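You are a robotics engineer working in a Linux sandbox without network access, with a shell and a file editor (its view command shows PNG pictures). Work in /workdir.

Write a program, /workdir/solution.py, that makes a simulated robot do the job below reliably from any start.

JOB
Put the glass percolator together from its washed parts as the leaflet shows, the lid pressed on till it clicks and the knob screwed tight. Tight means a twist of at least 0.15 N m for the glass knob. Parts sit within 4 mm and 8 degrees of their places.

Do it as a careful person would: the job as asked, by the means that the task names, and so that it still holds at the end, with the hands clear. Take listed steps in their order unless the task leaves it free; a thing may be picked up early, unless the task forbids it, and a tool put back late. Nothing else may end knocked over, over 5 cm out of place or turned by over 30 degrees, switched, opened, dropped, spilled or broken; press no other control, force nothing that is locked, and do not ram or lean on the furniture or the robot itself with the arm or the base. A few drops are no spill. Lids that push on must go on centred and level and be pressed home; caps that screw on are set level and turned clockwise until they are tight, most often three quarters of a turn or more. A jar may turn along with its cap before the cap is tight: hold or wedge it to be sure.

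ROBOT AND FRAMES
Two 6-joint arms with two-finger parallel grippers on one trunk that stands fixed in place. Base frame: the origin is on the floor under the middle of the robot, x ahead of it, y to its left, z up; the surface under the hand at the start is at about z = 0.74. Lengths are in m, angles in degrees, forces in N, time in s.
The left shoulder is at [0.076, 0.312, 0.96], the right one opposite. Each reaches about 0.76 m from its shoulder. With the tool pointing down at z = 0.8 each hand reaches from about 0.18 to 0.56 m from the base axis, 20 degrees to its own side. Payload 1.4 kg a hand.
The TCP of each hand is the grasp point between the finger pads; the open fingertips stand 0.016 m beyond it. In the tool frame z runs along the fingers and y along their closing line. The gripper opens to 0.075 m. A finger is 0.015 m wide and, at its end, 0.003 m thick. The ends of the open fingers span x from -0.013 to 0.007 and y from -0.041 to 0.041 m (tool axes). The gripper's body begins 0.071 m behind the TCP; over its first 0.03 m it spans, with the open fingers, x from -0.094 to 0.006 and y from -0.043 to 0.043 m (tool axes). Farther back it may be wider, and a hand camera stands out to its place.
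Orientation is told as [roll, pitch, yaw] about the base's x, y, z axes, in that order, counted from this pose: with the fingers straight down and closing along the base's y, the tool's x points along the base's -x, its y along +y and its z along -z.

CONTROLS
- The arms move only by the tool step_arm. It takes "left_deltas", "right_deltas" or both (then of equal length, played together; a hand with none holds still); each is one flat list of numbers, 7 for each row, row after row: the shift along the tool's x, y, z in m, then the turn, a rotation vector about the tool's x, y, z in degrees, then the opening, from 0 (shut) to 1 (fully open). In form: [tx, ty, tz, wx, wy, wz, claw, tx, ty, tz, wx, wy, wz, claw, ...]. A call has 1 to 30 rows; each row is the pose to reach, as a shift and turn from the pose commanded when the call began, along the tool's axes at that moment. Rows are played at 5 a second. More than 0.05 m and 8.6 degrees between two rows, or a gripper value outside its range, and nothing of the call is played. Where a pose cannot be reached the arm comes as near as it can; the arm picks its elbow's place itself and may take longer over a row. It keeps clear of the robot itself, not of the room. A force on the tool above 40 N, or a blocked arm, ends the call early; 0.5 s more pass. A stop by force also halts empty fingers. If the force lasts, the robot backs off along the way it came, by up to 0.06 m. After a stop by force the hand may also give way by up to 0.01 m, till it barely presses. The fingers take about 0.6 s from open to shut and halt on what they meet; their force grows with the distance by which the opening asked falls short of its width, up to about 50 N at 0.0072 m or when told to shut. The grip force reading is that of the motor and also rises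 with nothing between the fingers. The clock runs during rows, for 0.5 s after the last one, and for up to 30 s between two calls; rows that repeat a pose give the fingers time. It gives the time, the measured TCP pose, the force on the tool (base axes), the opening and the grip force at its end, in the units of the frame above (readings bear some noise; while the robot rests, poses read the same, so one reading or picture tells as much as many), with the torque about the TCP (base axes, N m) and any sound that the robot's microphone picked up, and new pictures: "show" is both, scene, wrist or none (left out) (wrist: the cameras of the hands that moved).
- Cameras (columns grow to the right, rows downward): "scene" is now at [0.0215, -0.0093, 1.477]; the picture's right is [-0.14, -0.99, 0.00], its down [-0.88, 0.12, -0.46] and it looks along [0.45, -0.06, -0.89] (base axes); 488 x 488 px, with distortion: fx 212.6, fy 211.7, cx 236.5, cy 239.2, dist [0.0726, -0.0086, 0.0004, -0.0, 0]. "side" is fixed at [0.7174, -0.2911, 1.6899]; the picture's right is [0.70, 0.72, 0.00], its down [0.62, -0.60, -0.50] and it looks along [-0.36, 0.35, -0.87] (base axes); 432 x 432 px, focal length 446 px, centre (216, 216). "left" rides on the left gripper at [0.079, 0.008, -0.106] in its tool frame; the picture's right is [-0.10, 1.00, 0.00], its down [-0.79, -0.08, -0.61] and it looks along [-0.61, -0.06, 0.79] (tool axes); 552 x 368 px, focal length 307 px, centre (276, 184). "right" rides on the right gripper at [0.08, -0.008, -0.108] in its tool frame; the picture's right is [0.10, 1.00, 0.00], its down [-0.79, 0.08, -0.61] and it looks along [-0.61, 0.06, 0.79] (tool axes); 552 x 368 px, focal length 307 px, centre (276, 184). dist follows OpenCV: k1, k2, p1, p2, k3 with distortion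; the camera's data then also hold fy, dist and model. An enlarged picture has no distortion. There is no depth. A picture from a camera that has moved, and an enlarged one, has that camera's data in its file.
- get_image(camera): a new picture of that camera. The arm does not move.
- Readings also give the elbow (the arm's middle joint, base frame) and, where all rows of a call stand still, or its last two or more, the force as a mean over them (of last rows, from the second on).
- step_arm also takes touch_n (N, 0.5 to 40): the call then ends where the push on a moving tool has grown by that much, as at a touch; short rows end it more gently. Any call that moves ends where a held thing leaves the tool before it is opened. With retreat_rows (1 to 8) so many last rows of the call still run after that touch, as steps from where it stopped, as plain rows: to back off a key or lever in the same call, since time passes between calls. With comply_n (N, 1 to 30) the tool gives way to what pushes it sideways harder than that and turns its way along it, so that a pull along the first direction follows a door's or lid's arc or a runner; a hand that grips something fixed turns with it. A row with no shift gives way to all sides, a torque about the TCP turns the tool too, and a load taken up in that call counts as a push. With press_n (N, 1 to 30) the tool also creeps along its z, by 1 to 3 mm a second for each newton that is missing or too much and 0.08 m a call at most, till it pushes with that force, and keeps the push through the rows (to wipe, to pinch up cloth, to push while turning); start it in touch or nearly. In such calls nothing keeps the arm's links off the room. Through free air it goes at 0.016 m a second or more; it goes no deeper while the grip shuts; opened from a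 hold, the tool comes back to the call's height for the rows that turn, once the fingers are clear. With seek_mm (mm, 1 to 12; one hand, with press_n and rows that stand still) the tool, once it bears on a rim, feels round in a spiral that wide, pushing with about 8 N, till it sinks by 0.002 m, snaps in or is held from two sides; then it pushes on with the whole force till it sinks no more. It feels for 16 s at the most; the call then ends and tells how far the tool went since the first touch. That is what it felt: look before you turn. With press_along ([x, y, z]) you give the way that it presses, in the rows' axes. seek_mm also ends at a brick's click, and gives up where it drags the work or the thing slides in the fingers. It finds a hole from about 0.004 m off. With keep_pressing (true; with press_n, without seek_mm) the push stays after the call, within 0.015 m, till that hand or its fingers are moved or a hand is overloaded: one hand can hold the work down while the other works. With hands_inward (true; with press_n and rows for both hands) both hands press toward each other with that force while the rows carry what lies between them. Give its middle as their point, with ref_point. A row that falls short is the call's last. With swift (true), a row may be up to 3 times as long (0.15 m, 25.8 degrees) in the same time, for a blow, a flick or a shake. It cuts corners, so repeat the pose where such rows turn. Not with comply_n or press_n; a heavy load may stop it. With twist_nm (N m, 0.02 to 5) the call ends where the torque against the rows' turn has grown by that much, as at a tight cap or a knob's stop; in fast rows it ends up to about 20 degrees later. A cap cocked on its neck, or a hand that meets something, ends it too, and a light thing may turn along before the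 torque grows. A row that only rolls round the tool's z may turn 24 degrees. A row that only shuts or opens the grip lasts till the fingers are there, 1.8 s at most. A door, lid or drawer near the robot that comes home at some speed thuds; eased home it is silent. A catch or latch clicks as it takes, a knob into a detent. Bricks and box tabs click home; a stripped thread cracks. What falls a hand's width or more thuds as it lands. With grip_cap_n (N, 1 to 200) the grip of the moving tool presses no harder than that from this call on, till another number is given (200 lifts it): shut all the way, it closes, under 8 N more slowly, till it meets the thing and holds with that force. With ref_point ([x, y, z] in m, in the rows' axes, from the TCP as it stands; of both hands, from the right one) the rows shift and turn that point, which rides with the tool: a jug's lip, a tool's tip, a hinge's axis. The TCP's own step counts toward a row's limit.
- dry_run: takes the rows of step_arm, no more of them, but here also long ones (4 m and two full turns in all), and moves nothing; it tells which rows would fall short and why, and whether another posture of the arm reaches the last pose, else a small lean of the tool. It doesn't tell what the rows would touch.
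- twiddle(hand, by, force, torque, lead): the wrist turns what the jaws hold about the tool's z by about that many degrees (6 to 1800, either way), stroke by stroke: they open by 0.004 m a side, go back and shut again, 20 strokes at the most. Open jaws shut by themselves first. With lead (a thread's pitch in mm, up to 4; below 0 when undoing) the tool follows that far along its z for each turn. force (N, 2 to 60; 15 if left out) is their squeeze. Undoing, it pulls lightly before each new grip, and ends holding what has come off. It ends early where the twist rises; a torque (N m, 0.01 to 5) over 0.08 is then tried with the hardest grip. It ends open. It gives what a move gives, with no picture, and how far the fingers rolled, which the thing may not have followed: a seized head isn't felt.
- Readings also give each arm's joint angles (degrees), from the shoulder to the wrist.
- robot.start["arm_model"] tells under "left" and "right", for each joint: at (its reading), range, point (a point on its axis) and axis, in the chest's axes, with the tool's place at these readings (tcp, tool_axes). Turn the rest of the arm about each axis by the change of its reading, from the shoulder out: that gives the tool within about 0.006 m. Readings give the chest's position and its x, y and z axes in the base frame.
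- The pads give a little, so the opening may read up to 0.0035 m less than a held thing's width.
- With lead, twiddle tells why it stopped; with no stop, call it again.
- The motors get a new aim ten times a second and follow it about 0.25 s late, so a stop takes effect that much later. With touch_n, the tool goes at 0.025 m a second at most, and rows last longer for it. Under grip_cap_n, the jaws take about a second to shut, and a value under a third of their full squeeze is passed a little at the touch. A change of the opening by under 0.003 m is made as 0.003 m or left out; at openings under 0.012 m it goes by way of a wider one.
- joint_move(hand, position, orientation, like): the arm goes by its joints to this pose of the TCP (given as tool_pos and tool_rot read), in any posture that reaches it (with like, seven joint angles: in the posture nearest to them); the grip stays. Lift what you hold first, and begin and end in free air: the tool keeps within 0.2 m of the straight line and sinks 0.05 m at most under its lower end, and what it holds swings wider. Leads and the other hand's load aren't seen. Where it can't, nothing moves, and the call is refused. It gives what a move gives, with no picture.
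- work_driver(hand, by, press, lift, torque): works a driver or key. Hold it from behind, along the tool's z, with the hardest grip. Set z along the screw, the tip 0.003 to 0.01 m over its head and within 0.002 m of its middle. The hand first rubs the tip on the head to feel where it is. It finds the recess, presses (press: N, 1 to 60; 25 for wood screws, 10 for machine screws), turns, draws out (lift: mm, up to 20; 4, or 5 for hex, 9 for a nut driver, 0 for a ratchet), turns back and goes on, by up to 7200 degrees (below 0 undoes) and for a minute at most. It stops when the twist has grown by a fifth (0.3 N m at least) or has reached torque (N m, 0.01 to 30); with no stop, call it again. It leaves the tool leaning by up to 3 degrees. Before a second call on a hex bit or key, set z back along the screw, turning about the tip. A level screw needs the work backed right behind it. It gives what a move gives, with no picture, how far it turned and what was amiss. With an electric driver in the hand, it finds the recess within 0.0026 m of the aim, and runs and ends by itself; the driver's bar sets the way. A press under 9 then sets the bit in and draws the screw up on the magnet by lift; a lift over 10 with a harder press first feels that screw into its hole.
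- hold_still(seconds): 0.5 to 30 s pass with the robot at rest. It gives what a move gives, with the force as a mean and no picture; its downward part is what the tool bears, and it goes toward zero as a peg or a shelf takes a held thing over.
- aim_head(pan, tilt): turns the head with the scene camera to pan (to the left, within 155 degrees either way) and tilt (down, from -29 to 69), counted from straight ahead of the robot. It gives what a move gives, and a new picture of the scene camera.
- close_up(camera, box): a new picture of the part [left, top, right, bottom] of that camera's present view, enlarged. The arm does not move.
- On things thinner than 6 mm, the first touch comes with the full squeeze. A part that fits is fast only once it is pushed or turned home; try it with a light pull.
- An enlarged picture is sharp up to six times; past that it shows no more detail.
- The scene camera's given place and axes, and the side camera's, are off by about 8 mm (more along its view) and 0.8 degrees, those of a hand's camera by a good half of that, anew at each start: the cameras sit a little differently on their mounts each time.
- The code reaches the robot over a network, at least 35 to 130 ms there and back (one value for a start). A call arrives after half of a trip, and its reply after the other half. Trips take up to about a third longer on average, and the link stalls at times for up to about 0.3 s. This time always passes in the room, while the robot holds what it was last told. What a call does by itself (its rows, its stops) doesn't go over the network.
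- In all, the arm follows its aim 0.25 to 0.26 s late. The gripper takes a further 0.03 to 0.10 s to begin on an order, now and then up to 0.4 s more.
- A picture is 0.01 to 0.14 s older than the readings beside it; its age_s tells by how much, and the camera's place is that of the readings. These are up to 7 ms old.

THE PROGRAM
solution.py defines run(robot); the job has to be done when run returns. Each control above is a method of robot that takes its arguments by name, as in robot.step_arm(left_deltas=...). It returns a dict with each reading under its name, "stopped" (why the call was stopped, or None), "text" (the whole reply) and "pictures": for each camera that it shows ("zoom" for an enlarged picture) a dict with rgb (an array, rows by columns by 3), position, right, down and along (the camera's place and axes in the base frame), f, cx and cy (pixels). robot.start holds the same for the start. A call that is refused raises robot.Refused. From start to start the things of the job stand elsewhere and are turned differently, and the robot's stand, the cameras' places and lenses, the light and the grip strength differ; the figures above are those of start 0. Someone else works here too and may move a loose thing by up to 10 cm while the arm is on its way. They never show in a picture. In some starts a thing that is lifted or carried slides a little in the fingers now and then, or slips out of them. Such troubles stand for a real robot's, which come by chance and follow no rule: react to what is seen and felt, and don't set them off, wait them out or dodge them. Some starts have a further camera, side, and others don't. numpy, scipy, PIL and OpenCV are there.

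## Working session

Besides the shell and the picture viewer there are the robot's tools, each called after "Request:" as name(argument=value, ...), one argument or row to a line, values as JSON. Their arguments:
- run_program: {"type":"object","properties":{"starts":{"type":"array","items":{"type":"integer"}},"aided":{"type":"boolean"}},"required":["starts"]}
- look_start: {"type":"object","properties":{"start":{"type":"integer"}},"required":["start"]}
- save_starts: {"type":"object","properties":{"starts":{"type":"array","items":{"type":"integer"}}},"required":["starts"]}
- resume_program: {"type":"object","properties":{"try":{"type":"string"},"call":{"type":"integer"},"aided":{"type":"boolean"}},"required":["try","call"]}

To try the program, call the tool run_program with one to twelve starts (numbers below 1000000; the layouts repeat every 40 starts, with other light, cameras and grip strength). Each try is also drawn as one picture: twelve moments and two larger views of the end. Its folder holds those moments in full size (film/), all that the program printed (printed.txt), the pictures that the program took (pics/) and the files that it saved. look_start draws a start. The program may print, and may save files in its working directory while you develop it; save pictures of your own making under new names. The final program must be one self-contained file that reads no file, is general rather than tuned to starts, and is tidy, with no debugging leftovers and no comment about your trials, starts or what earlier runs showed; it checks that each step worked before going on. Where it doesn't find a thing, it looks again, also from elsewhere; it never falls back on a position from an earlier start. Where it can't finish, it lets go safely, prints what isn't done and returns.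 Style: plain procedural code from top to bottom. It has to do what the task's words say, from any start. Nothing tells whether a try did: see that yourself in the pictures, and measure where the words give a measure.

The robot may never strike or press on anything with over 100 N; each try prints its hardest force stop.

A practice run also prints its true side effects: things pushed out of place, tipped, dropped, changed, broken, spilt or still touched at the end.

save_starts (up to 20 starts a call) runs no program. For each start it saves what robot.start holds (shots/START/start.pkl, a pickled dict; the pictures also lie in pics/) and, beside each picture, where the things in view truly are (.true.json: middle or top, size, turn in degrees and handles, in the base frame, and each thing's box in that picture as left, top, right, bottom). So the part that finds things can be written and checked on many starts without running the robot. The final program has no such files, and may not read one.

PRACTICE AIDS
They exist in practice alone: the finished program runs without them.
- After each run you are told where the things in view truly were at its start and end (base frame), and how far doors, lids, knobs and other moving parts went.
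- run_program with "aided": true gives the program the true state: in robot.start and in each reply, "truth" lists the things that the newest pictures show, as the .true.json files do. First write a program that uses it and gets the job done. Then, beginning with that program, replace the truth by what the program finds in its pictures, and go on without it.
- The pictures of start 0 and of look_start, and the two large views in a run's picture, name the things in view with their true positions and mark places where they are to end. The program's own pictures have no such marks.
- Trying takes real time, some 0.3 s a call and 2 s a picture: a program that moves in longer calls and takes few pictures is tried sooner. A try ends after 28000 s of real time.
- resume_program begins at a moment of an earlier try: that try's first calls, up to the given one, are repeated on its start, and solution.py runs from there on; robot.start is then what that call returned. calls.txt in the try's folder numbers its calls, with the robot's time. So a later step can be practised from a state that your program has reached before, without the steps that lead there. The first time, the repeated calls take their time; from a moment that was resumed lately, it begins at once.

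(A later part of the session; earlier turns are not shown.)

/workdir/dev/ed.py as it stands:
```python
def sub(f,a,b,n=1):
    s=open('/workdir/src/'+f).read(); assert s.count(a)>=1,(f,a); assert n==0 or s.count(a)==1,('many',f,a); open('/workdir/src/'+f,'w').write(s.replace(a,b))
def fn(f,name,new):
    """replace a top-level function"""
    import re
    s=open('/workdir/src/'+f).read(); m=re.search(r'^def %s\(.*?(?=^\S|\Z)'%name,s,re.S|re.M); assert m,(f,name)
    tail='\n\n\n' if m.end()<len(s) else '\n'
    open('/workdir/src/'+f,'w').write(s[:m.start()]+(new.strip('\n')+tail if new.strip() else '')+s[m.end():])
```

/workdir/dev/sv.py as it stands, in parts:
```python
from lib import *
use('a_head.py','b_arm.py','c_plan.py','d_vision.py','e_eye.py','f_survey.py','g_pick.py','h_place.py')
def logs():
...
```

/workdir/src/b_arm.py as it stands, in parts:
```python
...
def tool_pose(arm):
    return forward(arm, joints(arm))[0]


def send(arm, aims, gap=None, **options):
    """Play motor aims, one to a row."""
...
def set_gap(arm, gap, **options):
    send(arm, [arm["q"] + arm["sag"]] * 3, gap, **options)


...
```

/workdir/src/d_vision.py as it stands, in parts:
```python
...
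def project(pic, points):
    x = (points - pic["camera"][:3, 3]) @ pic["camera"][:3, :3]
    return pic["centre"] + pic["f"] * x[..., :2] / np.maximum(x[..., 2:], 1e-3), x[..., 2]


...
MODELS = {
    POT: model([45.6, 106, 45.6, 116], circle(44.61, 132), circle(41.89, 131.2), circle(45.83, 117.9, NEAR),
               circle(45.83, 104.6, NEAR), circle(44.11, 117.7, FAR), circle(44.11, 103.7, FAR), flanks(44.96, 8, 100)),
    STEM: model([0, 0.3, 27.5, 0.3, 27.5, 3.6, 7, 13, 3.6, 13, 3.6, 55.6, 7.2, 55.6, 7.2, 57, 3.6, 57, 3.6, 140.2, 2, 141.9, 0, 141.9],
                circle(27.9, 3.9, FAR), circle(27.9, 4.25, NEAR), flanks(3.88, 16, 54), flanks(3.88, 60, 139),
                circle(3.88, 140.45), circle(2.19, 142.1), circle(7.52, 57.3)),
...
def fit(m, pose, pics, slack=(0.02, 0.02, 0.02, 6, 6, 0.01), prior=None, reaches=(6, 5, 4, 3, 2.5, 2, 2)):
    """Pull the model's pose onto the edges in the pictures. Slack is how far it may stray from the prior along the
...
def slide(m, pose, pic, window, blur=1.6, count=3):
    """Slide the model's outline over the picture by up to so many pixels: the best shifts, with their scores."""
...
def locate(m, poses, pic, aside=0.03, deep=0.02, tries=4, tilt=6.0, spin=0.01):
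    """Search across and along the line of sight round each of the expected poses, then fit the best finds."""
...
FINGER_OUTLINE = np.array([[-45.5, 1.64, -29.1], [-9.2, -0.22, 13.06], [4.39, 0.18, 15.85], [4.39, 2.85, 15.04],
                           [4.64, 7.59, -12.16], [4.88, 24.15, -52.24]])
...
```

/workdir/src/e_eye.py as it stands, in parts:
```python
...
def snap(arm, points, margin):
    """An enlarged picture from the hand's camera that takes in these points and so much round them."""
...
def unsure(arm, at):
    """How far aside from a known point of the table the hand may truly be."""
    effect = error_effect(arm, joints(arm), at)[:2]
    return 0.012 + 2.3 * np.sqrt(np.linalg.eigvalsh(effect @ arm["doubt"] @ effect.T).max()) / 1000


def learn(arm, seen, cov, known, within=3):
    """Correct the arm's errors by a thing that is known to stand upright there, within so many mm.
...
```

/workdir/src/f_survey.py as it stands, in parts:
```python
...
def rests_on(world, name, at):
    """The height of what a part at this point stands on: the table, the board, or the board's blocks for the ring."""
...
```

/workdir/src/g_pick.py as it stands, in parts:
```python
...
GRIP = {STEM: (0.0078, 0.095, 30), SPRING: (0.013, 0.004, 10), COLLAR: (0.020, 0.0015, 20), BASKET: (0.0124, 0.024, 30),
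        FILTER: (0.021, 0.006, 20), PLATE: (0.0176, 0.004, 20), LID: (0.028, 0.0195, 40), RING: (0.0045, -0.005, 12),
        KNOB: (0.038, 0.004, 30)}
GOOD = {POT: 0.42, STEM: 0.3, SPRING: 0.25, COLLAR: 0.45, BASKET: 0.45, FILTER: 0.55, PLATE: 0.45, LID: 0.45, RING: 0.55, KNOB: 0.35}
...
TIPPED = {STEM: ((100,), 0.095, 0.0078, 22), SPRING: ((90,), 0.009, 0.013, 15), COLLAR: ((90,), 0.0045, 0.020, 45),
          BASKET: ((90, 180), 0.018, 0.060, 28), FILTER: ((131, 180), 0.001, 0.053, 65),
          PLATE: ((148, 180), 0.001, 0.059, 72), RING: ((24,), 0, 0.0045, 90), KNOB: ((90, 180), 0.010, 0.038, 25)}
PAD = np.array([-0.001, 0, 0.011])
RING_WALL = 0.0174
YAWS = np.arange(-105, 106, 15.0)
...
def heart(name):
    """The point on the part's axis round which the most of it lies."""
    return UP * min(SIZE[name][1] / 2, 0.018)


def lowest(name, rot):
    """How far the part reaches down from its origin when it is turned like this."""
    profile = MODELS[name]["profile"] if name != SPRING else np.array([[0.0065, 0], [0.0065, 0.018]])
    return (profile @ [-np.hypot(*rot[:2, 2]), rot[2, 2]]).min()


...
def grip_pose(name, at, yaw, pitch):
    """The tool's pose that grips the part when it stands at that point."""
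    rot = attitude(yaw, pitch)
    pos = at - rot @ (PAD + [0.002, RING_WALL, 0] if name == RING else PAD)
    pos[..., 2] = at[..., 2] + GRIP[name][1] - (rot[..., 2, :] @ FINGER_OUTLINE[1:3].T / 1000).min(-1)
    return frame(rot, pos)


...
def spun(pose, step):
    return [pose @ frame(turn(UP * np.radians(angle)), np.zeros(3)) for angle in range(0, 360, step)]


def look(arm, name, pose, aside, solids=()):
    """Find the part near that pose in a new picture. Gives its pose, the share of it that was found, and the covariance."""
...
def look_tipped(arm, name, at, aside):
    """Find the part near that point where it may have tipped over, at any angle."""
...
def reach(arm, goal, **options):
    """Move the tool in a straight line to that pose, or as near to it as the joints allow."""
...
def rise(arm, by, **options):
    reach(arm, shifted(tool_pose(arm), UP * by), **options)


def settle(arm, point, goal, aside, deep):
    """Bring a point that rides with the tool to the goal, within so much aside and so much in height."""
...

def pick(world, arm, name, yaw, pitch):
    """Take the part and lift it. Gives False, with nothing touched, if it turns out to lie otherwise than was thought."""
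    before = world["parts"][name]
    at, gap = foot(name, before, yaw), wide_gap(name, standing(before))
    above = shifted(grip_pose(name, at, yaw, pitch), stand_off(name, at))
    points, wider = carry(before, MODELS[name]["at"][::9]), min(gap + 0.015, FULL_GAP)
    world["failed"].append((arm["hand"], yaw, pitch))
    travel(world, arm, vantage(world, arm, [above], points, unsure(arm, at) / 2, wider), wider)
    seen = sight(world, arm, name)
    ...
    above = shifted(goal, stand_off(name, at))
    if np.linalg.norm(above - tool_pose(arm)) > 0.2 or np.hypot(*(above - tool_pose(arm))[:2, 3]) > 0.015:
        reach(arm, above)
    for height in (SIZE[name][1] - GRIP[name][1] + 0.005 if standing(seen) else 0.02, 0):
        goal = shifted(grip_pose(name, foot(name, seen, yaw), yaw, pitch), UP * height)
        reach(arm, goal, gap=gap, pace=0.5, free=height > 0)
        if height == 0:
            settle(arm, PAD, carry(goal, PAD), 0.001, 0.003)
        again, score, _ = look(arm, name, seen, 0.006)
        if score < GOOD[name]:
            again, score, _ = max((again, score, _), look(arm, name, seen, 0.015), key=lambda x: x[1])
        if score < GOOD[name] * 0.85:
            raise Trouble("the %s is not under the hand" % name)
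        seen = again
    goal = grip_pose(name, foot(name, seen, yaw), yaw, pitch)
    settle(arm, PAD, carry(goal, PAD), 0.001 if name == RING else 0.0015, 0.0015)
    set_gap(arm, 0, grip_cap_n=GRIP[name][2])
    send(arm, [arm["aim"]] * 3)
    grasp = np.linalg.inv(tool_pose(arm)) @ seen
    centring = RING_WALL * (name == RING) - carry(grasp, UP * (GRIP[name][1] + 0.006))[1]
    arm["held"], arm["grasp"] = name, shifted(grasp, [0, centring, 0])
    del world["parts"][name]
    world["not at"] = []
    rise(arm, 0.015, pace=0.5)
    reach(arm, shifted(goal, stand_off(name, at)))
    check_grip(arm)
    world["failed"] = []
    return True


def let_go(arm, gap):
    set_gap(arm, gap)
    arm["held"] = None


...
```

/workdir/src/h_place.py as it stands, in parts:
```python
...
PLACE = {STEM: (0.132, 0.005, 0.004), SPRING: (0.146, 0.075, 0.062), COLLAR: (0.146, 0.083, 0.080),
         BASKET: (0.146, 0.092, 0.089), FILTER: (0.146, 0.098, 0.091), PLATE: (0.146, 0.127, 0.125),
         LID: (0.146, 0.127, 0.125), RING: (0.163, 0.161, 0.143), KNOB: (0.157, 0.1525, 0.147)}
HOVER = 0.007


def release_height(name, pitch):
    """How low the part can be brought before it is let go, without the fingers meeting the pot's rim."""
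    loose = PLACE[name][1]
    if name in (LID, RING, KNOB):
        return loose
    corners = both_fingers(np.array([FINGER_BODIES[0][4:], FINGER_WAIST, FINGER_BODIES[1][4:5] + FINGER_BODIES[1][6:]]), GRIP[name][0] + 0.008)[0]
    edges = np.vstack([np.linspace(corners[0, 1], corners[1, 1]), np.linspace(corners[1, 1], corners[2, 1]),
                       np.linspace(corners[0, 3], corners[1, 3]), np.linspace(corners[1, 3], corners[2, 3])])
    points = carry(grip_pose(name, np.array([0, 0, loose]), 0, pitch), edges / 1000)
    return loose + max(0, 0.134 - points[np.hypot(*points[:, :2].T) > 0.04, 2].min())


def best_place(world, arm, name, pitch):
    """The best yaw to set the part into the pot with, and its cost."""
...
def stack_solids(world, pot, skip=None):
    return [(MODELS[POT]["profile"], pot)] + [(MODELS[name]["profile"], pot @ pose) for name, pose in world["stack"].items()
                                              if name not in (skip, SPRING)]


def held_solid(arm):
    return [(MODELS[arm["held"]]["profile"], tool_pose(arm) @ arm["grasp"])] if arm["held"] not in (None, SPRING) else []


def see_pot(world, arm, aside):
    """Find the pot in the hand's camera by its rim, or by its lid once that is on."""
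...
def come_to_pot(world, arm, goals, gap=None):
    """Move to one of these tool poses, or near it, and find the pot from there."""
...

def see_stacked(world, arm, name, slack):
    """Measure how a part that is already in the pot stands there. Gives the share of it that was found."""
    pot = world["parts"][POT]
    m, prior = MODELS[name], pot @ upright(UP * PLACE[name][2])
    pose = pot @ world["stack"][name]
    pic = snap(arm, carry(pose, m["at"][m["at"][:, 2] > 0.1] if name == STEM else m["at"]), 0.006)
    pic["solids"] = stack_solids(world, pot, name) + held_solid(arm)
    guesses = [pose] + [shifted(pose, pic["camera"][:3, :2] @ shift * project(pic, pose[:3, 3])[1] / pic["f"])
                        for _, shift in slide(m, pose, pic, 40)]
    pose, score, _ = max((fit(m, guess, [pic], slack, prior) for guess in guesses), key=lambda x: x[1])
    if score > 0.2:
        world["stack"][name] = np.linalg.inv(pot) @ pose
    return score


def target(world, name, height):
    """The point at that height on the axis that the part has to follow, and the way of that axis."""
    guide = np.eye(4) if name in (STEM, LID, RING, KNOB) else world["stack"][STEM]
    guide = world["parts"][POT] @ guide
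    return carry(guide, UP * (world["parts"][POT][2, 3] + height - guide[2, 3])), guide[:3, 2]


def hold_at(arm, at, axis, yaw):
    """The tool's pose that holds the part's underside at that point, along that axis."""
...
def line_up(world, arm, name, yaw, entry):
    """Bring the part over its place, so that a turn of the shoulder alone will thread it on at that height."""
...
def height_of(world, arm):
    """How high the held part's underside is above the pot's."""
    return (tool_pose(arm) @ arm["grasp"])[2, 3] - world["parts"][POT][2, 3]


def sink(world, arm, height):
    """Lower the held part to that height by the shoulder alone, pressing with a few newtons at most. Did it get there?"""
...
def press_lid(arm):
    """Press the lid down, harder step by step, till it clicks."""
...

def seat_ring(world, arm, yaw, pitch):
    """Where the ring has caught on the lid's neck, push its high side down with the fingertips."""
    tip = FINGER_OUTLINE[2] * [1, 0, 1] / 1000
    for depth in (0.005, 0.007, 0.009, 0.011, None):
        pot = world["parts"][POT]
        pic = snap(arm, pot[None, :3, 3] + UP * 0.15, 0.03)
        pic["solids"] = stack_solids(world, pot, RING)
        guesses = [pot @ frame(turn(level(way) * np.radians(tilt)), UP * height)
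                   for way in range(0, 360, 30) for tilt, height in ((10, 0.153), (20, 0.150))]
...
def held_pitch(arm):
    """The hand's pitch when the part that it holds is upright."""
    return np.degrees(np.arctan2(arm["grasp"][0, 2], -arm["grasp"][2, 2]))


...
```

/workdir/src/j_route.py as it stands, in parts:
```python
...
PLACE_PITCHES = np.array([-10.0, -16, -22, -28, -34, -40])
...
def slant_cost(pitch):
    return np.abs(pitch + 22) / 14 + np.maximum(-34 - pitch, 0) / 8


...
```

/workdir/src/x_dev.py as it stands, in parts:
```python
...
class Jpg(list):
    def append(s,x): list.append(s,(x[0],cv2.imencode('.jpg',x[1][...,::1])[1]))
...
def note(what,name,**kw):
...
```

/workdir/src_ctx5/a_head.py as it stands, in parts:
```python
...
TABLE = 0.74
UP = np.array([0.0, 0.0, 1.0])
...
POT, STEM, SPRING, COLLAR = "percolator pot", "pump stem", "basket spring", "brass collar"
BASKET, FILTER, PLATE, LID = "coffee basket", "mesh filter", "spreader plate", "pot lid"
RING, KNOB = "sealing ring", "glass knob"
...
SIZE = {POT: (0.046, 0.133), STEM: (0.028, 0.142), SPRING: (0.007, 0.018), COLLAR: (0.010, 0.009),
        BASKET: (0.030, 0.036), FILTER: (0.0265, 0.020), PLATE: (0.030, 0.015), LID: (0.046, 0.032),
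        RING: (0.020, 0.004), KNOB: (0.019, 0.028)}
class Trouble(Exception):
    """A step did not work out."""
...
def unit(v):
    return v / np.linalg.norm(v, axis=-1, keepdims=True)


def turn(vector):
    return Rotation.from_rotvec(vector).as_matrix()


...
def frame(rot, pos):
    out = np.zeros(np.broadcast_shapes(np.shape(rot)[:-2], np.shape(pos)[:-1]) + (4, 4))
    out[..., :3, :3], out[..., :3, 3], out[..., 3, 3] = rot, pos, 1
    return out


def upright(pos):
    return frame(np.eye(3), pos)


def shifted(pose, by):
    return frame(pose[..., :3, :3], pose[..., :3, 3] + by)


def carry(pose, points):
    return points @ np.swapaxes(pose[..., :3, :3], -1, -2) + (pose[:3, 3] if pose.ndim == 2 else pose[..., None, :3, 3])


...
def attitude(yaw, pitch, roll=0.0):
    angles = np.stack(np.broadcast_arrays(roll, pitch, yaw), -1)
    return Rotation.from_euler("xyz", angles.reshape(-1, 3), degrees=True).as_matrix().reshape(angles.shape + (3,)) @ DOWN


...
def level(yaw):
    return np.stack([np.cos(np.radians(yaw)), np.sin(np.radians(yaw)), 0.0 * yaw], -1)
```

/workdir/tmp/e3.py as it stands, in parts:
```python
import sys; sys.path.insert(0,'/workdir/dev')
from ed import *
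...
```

```bash
cd /workdir; for n in filter basket collar spring plate; do grep -H "lowered $n" runs/03[45]_*/log.txt | cut -c6-150; done
```

```text
034_start0/log.txt:  342 lowered filter  true-pot [-0.45  0.85] z 98 tilt 2 | bel [-0.39  0.42 99.53] F [-2. -1. -1.]
034_start12/log.txt:  365 lowered filter  true-pot [-2.33  1.23] z 96 tilt 1 | bel [-1.54 -0.94 96.24] F [-1.  0.  0.]
034_start15/log.txt:  280 lowered filter  true-pot [9.83 4.61] z 123 tilt 6 | bel [ 11.54   6.62 124.5 ] F [ 1. -1. 10.]
034_start22/log.txt:  342 lowered filter  true-pot [-1.8  -1.22] z 94 tilt 7 | bel [-0.08  0.01 95.66] F [-2. -1. -0.]
034_start3/log.txt:  249 lowered filter  true-pot [-2.28 -0.32] z 97 tilt 1 | bel [-0.85 -0.62 97.14] F [-2.  2. -0.]
034_start8/log.txt:  377 lowered filter  true-pot [-1.26 -1.7 ] z 97 tilt 5 | bel [-0.43  0.53 98.34] F [ 0.  0. -0.]
035_start0/log.txt:  358 lowered filter  true-pot [3.55 5.85] z 108 tilt 9 | bel [  4.96   6.9  111.14] F [1. 0. 1.]
035_start1/log.txt:  327 lowered filter  true-pot [-0.33 -0.23] z 100 tilt 1 | bel [ -0.07   0.64 100.78] F [-2. -1. -1.]
035_start12/log.txt:  310 lowered filter  true-pot [-1.33  2.23] z 98 tilt 2 | bel [-0.87  0.08 98.83] F [-1.  0. -1.]
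035_start22/log.txt:  250 lowered filter  true-pot [ 0.2  -2.22] z 96 tilt 7 | bel [ 1.3  -0.69 97.79] F [ 2.  2. -0.]
035_start3/log.txt:  227 lowered filter  true-pot [-1.28  0.68] z 102 tilt 1 | bel [ -0.52  -0.99 102.47] F [ 1. -0.  1.]
035_start5/log.txt:  249 lowered filter  true-pot [-0.9  -0.23] z 96 tilt 1 | bel [-1.29  0.33 96.8 ] F [1. 0. 0.]
035_start7/log.txt:  214 lowered filter  true-pot [-2.21  2.2 ] z 94 tilt 3 | bel [-1.81  1.73 95.29] F [ 1.  0. -0.]
035_start9/log.txt:  272 lowered filter  true-pot [-1.04 -1.91] z 98 tilt 2 | bel [-0.67  0.49 98.73] F [0. 1. 1.]
034_start0/log.txt:  297 lowered basket  true-pot [-0.45 -0.15] z 91 tilt 0 | bel [-0.37  1.16 90.68] F [ 0.  0. -0.]
034_start12/log.txt:  312 lowered basket  true-pot [-1.33  1.23] z 95 tilt 1 | bel [-0.34  0.06 94.76] F [-1.  0. -1.]
034_start15/log.txt:  239 lowered basket  true-pot [-0.17 -1.39] z 91 tilt 0 | bel [-0.04 -0.13 91.49] F [1. 0. 0.]
034_start22/log.txt:  287 lowered basket  true-pot [-0.8  -1.22] z 91 tilt 0 | bel [-0.55  0.99 91.26] F [ 0.  0. -0.]
034_start3/log.txt:  204 lowered basket  true-pot [-2.28  0.68] z 88 tilt 1 | bel [-0.95  0.71 88.7 ] F [-0.  0. -0.]
034_start8/log.txt:  335 lowered basket  true-pot [-1.26 -1.7 ] z 91 tilt 0 | bel [-1.27  0.38 91.8 ] F [1. 1. 0.]
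035_start0/log.txt:  311 lowered basket  true-pot [-1.45 -1.15] z 91 tilt 0 | bel [-0.65 -0.23 90.65] F [-0. -0. -1.]
035_start1/log.txt:  291 lowered basket  true-pot [-1.33 -1.23] z 90 tilt 0 | bel [-0.18 -0.23 90.49] F [ 0.  0. -1.]
035_start12/log.txt:  272 lowered basket  true-pot [-2.33  1.23] z 90 tilt 0 | bel [-0.65  0.03 89.68] F [ 0. -1.  0.]
035_start22/log.txt:  211 lowered basket  true-pot [-0.8  -2.22] z 92 tilt 0 | bel [-0.5  -0.54 92.18] F [ 1.  1. -0.]
035_start3/log.txt:  180 lowered basket  true-pot [-2.28  1.68] z 91 tilt 0 | bel [-0.77  1.52 91.29] F [ 0. -0. -0.]
035_start5/log.txt:  212 lowered basket  true-pot [-0.9   0.77] z 90 tilt 0 | bel [-1.74  0.6  90.03] F [ 1.  1. -1.]
035_start7/log.txt:  176 lowered basket  true-pot [-0.21  2.2 ] z 93 tilt 0 | bel [-0.13 -0.81 93.22] F [ 1. -2.  0.]
035_start9/log.txt:  212 lowered basket  true-pot [-1.04 -1.91] z 91 tilt 0 | bel [-0.57 -0.51 90.82] F [ 0.  1. -1.]
034_start0/log.txt:  249 lowered collar  true-pot [0.55 0.85] z 85 tilt 1 | bel [ 0.03 -0.96 85.29] F [ 0. -1.  0.]
034_start12/log.txt:  200 lowered collar  true-pot [-2.33  1.23] z 81 tilt 0 | bel [-1.57 -0.53 80.79] F [-1. -0. -0.]
034_start15/log.txt:  194 lowered collar  true-pot [ 0.83 -0.39] z 89 tilt 1 | bel [ 1.55 -0.29 89.05] F [1. 1. 0.]
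034_start22/log.txt:  233 lowered collar  true-pot [ 0.2  -1.22] z 83 tilt 1 | bel [-0.12 -0.44 83.74] F [ 1. -2.  0.]
034_start3/log.txt:  153 lowered collar  true-pot [-0.28  1.68] z 82 tilt 1 | bel [ 0.85  0.26 81.8 ] F [ 0. -1. -1.]
034_start8/log.txt:  291 lowered collar  true-pot [-1.26  0.3 ] z 100 tilt 0 | bel [-0.57  0.77 99.98] F [-0.  0.  0.]
035_start0/log.txt:  262 lowered collar  true-pot [ 0.55 -0.15] z 85 tilt 0 | bel [ 0.06 -1.02 84.76] F [-0. -0. -0.]
035_start1/log.txt:  252 lowered collar  true-pot [-1.33 -0.23] z 84 tilt 1 | bel [-1.17  0.12 84.  ] F [ 2.  1. -1.]
035_start12/log.txt:  224 lowered collar  true-pot [-1.33  1.23] z 81 tilt 180 | bel [-0.5   0.04 81.37] F [ 1.  0. -0.]
035_start22/log.txt:  171 lowered collar  true-pot [ 0.2  -2.22] z 86 tilt 1 | bel [ 0.47 -1.11 86.02] F [1. 0. 0.]
035_start3/log.txt:  143 lowered collar  true-pot [-1.28  0.68] z 86 tilt 1 | bel [-0.18 -0.61 85.6 ] F [ 1. -2.  1.]
035_start5/log.txt:  150 lowered collar  true-pot [-1.9   0.77] z 83 tilt 1 | bel [-1.06  1.37 82.4 ] F [ 0.  0. -0.]
035_start7/log.txt:  143 lowered collar  true-pot [-1.21  1.2 ] z 80 tilt 1 | bel [-1.   -0.88 80.27] F [-0.  0.  1.]
035_start9/log.txt:  150 lowered collar  true-pot [-1.04 -0.91] z 82 tilt 1 | bel [-1.07 -1.27 81.78] F [ 0. -0. -0.]
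034_start0/log.txt:  84 lowered spring  true-pot [-0.45 -1.15] z 80 tilt 0 | bel [ 0.57  0.36 80.31] F [2. 1. 0.]
034_start12/log.txt:  109 lowered spring  true-pot [-1.33  1.23] z 74 tilt 0 | bel [-1.04  0.39 73.58] F [ 1. -0. -0.]
034_start15/log.txt:  152 lowered spring  true-pot [ 0.83 -1.39] z 87 tilt 0 | bel [ 0.42 -1.25 86.83] F [-1.  1.  1.]
034_start22/log.txt:  184 lowered spring  true-pot [-0.8  -3.22] z 79 tilt 179 | bel [ 0.   -0.88 78.59] F [-0.  0. -0.]
034_start3/log.txt:  100 lowered spring  true-pot [0.72 0.68] z 76 tilt 0 | bel [ 1.46 -0.35 76.48] F [-1. -0.  1.]
034_start8/log.txt:  192 lowered spring  true-pot [-0.26 -0.7 ] z 79 tilt 180 | bel [-0.58  0.2  79.27] F [ 1. -0.  0.]
035_start0/log.txt:  112 lowered spring  true-pot [-1.45 -0.15] z 79 tilt 0 | bel [-0.9  -0.12 80.16] F [ 0.  1. -0.]
035_start1/log.txt:  213 lowered spring  true-pot [ 0.67 -0.23] z 76 tilt 0 | bel [ 1.15 -0.27 76.6 ] F [-0.  0.  0.]
035_start12/log.txt:  103 lowered spring  true-pot [-1.33  1.23] z 74 tilt 0 | bel [-0.75  0.42 73.84] F [ 1.  1. -1.]
035_start22/log.txt:  131 lowered spring  true-pot [ 0.2  -2.22] z 80 tilt 179 | bel [ 0.9  -0.81 79.88] F [ 0. -0.  0.]
035_start3/log.txt:  106 lowered spring  true-pot [-1.28 -0.32] z 78 tilt 0 | bel [-0.45 -1.   77.83] F [0. 0. 1.]
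035_start5/log.txt:  100 lowered spring  true-pot [ 1.1  -1.23] z 81 tilt 0 | bel [ 0.28 -1.32 81.77] F [-1.  2. -1.]
035_start7/log.txt:  106 lowered spring  true-pot [-0.21  1.2 ] z 82 tilt 0 | bel [-0.12  0.17 81.8 ] F [-1. -0. -1.]
035_start9/log.txt:  113 lowered spring  true-pot [-1.04 -1.91] z 75 tilt 0 | bel [-0.16 -0.97 74.75] F [ 1. -1. -1.]
034_start0/log.txt:  380 lowered plate  true-pot [-0.45 -0.15] z 125 tilt 0 | bel [ -1.45   0.33 125.74] F [ 2. -0. -0.]
034_start12/log.txt:  408 lowered plate  true-pot [-1.33  0.23] z 126 tilt 0 | bel [ -0.35  -0.01 125.9 ] F [0. 0. 0.]
034_start15/log.txt:  323 lowered plate  true-pot [0.83 0.61] z 125 tilt 0 | bel [  1.1    0.37 126.  ] F [2. 1. 0.]
034_start22/log.txt:  385 lowered plate  true-pot [-1.8  -1.22] z 126 tilt 0 | bel [ -1.02  -1.2  125.85] F [ 1. -1.  1.]
034_start3/log.txt:  288 lowered plate  true-pot [-1.28  1.68] z 125 tilt 0 | bel [ -1.7    0.42 126.14] F [ 0.  0. -1.]
034_start8/log.txt:  414 lowered plate  true-pot [-1.26 -0.7 ] z 128 tilt 1 | bel [ -0.99   0.1  127.92] F [-0.  0.  0.]
035_start0/log.txt:  412 lowered plate  true-pot [ 0.55 -1.15] z 128 tilt 0 | bel [  0.47  -0.93 128.71] F [-1.  0. -0.]
035_start1/log.txt:  384 lowered plate  true-pot [-1.33 -1.23] z 125 tilt 0 | bel [ -0.53  -0.86 124.94] F [ 0. -0.  0.]
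035_start12/log.txt:  342 lowered plate  true-pot [-1.33  1.23] z 126 tilt 0 | bel [ -0.52   1.27 126.07] F [ 0. -1. -1.]
035_start22/log.txt:  307 lowered plate  true-pot [-0.8  -2.22] z 125 tilt 0 | bel [ -0.44  -0.78 125.78] F [ 0. -1. -0.]
035_start3/log.txt:  269 lowered plate  true-pot [-1.28  0.68] z 128 tilt 0 | bel [ -1.52  -0.13 128.91] F [0. 1. 0.]
035_start5/log.txt:  311 lowered plate  true-pot [-0.9  -0.23] z 126 tilt 0 | bel [ -2.21  -0.36 125.89] F [ 0.  0. -1.]
035_start7/log.txt:  258 lowered plate  true-pot [-1.21  0.2 ] z 125 tilt 0 | bel [ -0.65  -0.38 125.33] F [ 0.  0. -0.]
035_start9/log.txt:  354 lowered plate  true-pot [-1.04 -1.91] z 125 tilt 0 | bel [ -1.09   0.03 125.56] F [ 0. -0. -2.]
```

```bash
cd /workdir; cp -r src src_ctx6; cat > dev/e7.py <<'E'
import sys; sys.path.insert(0,'/workdir/dev')
from ed import *

# ---- picking: a part never lies under the table's top; the platform may hide half of it
fn('g_pick.py','sight','''
def on_table(arm, name, pose):
    """A fit that puts the part well under the table's top has the wrong scale: bring it up along the line of sight."""
    under = TABLE - pose[2, 3] - lowest(name, pose[:3, :3])
    sight = carry(pose, heart(name)) - carry(tool_pose(arm), arm["mount"][:3, 3])
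    return shifted(pose, sight * under / sight[2]) if under > 0.011 else pose


def sight(world, arm, name):
    """Find the part from where the hand is about to take it, and note where it stands or lies."""
    pose, rough = world["parts"][name], name in world["rough"]
    aside = unsure(arm, pose[:3, 3]) + 0.008 * rough
    seen, score, cov = look(arm, name, pose, aside)
    if name in TIPPED and score < GOOD[name] + 0.2 * rough:
        at = carry(pose, heart(name))
        tipped = look_tipped(arm, name, np.r_[at[:2], rests_on(world, None, at)], aside)
        seen, score, cov = tipped if tipped[1] > score + 0.03 else (seen, score, cov)
    if score < GOOD[name]:
        world["not at"].append((name, pose[:3, 3]))
        del world["parts"][name]
        raise Trouble("the %s is not where it was" % name)
    if min(seen[2, 2], pose[2, 2]) > 0.98:
        seen = learn(arm, seen, cov, pose[:3, 3], 12 if rough else 3)
    world["parts"][name] = on_table(arm, name, seen)
    world["rough"].discard(name)
    return world["parts"][name]


def sight_again(arm, name, pose):
    """Find the part from close by. Near the robot its platform may hide half of it."""
    seen, score, _ = look(arm, name, pose, 0.006)
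    if score < GOOD[name] + 0.15:
        wider = look(arm, name, pose, 0.015)
        seen, score, _ = wider if wider[1] > score + 0.03 else (seen, score, _)
    if score < GOOD[name] * (0.85 if pose[0, 3] > 0.24 else 0.5):
        raise Trouble("the %s is not under the hand" % name)
    return on_table(arm, name, seen)
''')
sub('g_pick.py','''        again, score, _ = look(arm, name, seen, 0.006)
        if score < GOOD[name]:
            again, score, _ = max((again, score, _), look(arm, name, seen, 0.015), key=lambda x: x[1])
        if score < GOOD[name] * 0.85:
            raise Trouble("the %s is not under the hand" % name)
        seen = again
''','''        seen = sight_again(arm, name, seen)
''')
sub('g_pick.py','''    set_gap(arm, 0, grip_cap_n=GRIP[name][2])
    send(arm, [arm["aim"]] * 3)
    grasp = np.linalg.inv(tool_pose(arm)) @ seen
    centring = RING_WALL * (name == RING) - carry(grasp, UP * (GRIP[name][1] + 0.006))[1]
    arm["held"], arm["grasp"] = name, shifted(grasp, [0, centring, 0])
    del world["parts"][name]
    world["not at"] = []
''','''    grip(arm, name, seen)
    del world["parts"][name]
    world["not at"], world["over pot"] = [], None
''')
sub('g_pick.py','''def pick(world, arm, name, yaw, pitch):''','''def grip(arm, name, pose):
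    """Shut the fingers on the part that is at this pose. They draw it to their middle."""
    set_gap(arm, 0, grip_cap_n=GRIP[name][2])
    send(arm, [arm["aim"]] * 3)
    grasp = np.linalg.inv(tool_pose(arm)) @ pose
    centring = RING_WALL * (name == RING) - carry(grasp, UP * (GRIP[name][1] + 0.006))[1]
    arm["held"], arm["grasp"] = name, shifted(grasp, [0, centring, 0])


def pick(world, arm, name, yaw, pitch):''')

# ---- placing
fn('h_place.py','see_stacked','''
def see_stacked(world, arm, name, slack, above=0.0):
    """Measure how a part stands in the pot: in its seat, or up to so much above it. Gives the share of it that was found."""
    pot, m = world["parts"][POT], MODELS[name]
    pose = pot @ world["stack"][name]
    points = carry(pose, m["at"][m["at"][:, 2] > 0.1] if name == STEM else m["at"])
    pic = snap(arm, np.vstack([points, points + UP * above]), 0.006)
    pic["solids"] = stack_solids(world, pot, name) + held_solid(arm)
    guesses = [pose] + [shifted(pose, pic["camera"][:3, :2] @ shift * project(pic, pose[:3, 3])[1] / pic["f"])
                        for _, shift in slide(m, pose, pic, 40)]
    guesses += [shifted(pose, UP * height) for height in np.arange(0.003, above, 0.003)]
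    guesses = [each for guess in guesses for each in spun(guess, 60 if name == SPRING else 360)]
    pose, score, _ = max((fit(m, guess, [pic], slack, pot @ upright(UP * PLACE[name][2]) if above == 0 else guess) for guess in guesses),
                         key=lambda x: x[1])
    if score > 0.2:
        world["stack"][name] = np.linalg.inv(pot) @ pose
    return score


def see_stem(world, arm):
    return see_stacked(world, arm, STEM, (0.001, 0.001, 0.0004, 0.7, 0.7, 0.01))


def check_seat(world, arm, name, yaw, pitch):
    """See whether a part has slid down the stem to its seat. One that hangs above it is taken hold of, to be set anew.
    Gives whether it was to be seen."""
    seat = PLACE[name][2]
    score = see_stacked(world, arm, name, (0.0015, 0.0015, 0.004, 3, 3, 20 if name == SPRING else 0.01), PLACE[name][0] - seat + 0.004)
    pose = world["parts"][POT] @ world["stack"][name]
    if score > GOOD[name] + 0.1 * (name == SPRING) and world["stack"][name][2, 3] > max(seat + 0.004, release_height(name, pitch) - 0.003):
        goal = grip_pose(name, pose[:3, 3], yaw, pitch)
        reach(arm, frame(goal[:3, :3], np.r_[goal[:2, 3], tool_pose(arm)[2, 3]]), gap=GRIP[name][0] + 0.008, pace=0.5)
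        reach(arm, goal, pace=0.3, free=False)
        grip(arm, name, pose)
        del world["stack"][name]
        raise Trouble("the %s hangs above its seat" % name)
    world["stack"][name] = upright(UP * seat)
    return score > GOOD[name]
''')
fn('h_place.py','seat_ring','''
def see_ring(world, arm):
    """Find the ring flat on the lid or caught aslant on its neck. Gives its pose and the share of it that was found."""
    pot, m = world["parts"][POT], MODELS[RING]
    pic = snap(arm, pot[None, :3, 3] + UP * 0.15, 0.03)
    pic["solids"] = stack_solids(world, pot, RING)
    flat = fit(m, pot @ upright(UP * PLACE[RING][2]), [pic], (0.0015, 0.0015, 0.0008, 1.5, 1.5, 0.01))
    guesses = [pot @ frame(turn(level(way) * np.radians(tilt)), UP * height)
               for way in range(0, 360, 20) for tilt, height in ((3, 0.157), (15, 0.151), (23, 0.152), (31, 0.1525))]
    caught = max([fit(m, guess, [pic], (0.002, 0.002, 0.004, 6, 6, 0.01)) for guess in guesses]
                 + [locate(m, guesses, pic, 0.006, 0, 12)], key=lambda x: x[1])
    note("ring", RING, flat=flat[1], caught=caught[1], height=(caught[0] - pot)[2, 3] * 1000, tilt_=np.degrees(caught[0][:2, 2]))
    return (flat if flat[1] > caught[1] - 0.05 else caught)[:2]


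def seat_ring(world, arm, yaw, pitch):
    """Where the ring has caught on the lid's neck, push its high side down with the fingertips till it lies flat.
    Gives whether it is on the lid at all."""
    for depth in (0.006, 0.008, 0.010, 0.007, 0.009, 0.011, 0.012, 0.008, None):
        for aside in (0, 30, -30):
            rot = attitude(yaw + aside, pitch)
            reach(arm, frame(rot, world["parts"][POT][:3, 3] + UP * 0.19 - rot @ TIP), gap=0.05)
            see_pot(world, arm, 0.005)
            ring, score = see_ring(world, arm)
            if score > 0.4:
                break
        else:
            return False
        pot = world["parts"][POT][:3, 3]
        if ring[2, 3] - pot[2] < PLACE[RING][2] + 0.002:
            return True
        if depth is None:
            raise Trouble("the ring does not go down")
        out = unit((0.1 * (ring[:3, 3] - pot) / RING_WALL - ring[:3, 2]) * [1, 1, 0] * np.where(ring[2, 2] > 0.99, -1, 1))
        high = ring[:3, 3] + RING_WALL * unit(out - ring[:3, 2] * (out @ ring[:3, 2])) + ring[:3, 2] * SIZE[RING][1]
        start = np.r_[high[:2], max(high[2], pot[2] + PLACE[KNOB][0]) + 0.005]
        reach(arm, frame(rot, start - rot @ TIP), gap=0.002, pace=0.5)
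        settle(arm, TIP, start, 0.0008, 0.002)
        reach(arm, frame(rot, np.r_[(pot + 0.019 * out)[:2], high[2] - depth] - rot @ TIP), pace=0.3, free=False)
        rise(arm, 0.02, pace=0.5)
''')
sub('h_place.py','''        out = unit((0.1 * (ring[:3, 3] - pot) / RING_WALL - ring[:3, 2]) * [1, 1, 0] * np.where(ring[2, 2] > 0.99, -1, 1))
''','''        # The side that rests on the neck is the high one, and the one that lies nearer to the pot's axis.
        out = -unit((ring[:3, 2] + 30 * (ring[:3, 3] - pot) * (ring[2, 2] > 0.99)) * [1, 1, 0])
''')
sub('g_pick.py','''PAD = np.array([-0.001, 0, 0.011])
''','''PAD, TIP = np.array([-0.001, 0, 0.011]), FINGER_OUTLINE[2] * [1, 0, 1] / 1000
''')
fn('h_place.py','place','''
def viewpoint(world, arm, name):
    """The yaw and pitch at which this hand works best on the part in the pot."""
    places = [best_place(world, arm, name, pitch) for pitch in PLACE_PITCHES]
    k = (np.array(places)[:, 1] + slant_cost(PLACE_PITCHES)).argmin()
    return places[k][0], PLACE_PITCHES[k]


def place(world, arm, name):
    """Set the held part in its place and let it go."""
    world["over pot"], pitch = name, held_pitch(arm)
    yaw = best_place(world, arm, name, pitch)[0]
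    entry, loose, seat = PLACE[name][0], release_height(name, pitch), PLACE[name][2]
    aside = level(yaw + 90) * (SIZE[name][0] + 0.015) * (1 if arm["hand"] == "left" else -1)
    above = world["parts"][POT][:3, 3] + UP * (entry + 0.025)
    come_to_pot(world, arm, [hold_at(arm, above + side * aside, UP, yaw) for side in (1, -1, 0)])
    if name in THREADED:
        see_stem(world, arm)
    above = target(world, name, entry + 0.02)
    reach(arm, hold_at(arm, *above, yaw), pace=0.7)
    if name in NARROWS:
        settle(arm, arm["grasp"][:3, 3], above[0], 0.0015, 0.01)
        entry = NARROWS[name]
    if name == RING:
        # The finger inside the ring comes down on the lid's neck.
        loose = PLACE[KNOB][0] + (tool_pose(arm) @ arm["grasp"])[2, 3] - carry(tool_pose(arm), FINGER_OUTLINE / 1000)[:, 2].min()
        entry = loose + 0.001
    line_up(world, arm, name, yaw, entry)
    arm["heard"] = ""
    entered = sink(world, arm, max(entry - 0.006, loose))
    note("entered", name, ok=entered)
    if entered and loose < entry - 0.006:
        reach(arm, hold_at(arm, *target(world, name, loose), yaw), pace=0.3, free=False)
    note("lowered", name)
    if not entered or height_of(world, arm) > loose + 0.015:
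        raise Trouble("the %s does not go on" % name)
    if name == LID:
        press_lid(arm)
    let_go(arm, GRIP[name][0] + 0.008)
    world["stack"][name] = upright(UP * seat)
    rise(arm, max(0.03 + PLACE[name][0] * (name in THREADED) - loose - GRIP[name][1], 0.03), pace=0.5)
    note("released", name)
    see_pot(world, arm, 0.004)
    if name == STEM or name in THREADED:
        if see_stem(world, arm) < 0.2 and name == STEM:
            del world["stack"][name]
            raise Trouble("the stem does not stand in the pot")
    if name in THREADED:
        check_seat(world, arm, name, yaw, pitch)
    if name == RING and not seat_ring(world, arm, *viewpoint(world, arm, RING)):
        del world["stack"][name]
        raise Trouble("the ring is not on the lid")
''')
sub('h_place.py','''HOVER = 0.007
''','''# These have room at first, and have to be lined up only at this height: with the pot's floor, the basket's tube, the pot's rim.
NARROWS = {STEM: 0.03, FILTER: 0.125, LID: SIZE[POT][1]}
THREADED = (SPRING, COLLAR, BASKET, FILTER, PLATE)
HOVER = 0.007
''')
sub('h_place.py','''    guide = np.eye(4) if name in (STEM, LID, RING, KNOB) else world["stack"][STEM]
    guide = world["parts"][POT] @ guide
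''','''    guide = world["parts"][POT] @ (world["stack"][STEM] if name in THREADED else np.eye(4))
''')
sub('h_place.py','''    if name in (LID, RING, KNOB):
        return loose
''','''    if name in (LID, RING, KNOB):
        return loose
''')
E
python3 dev/e7.py
```

```text
(no output)
```

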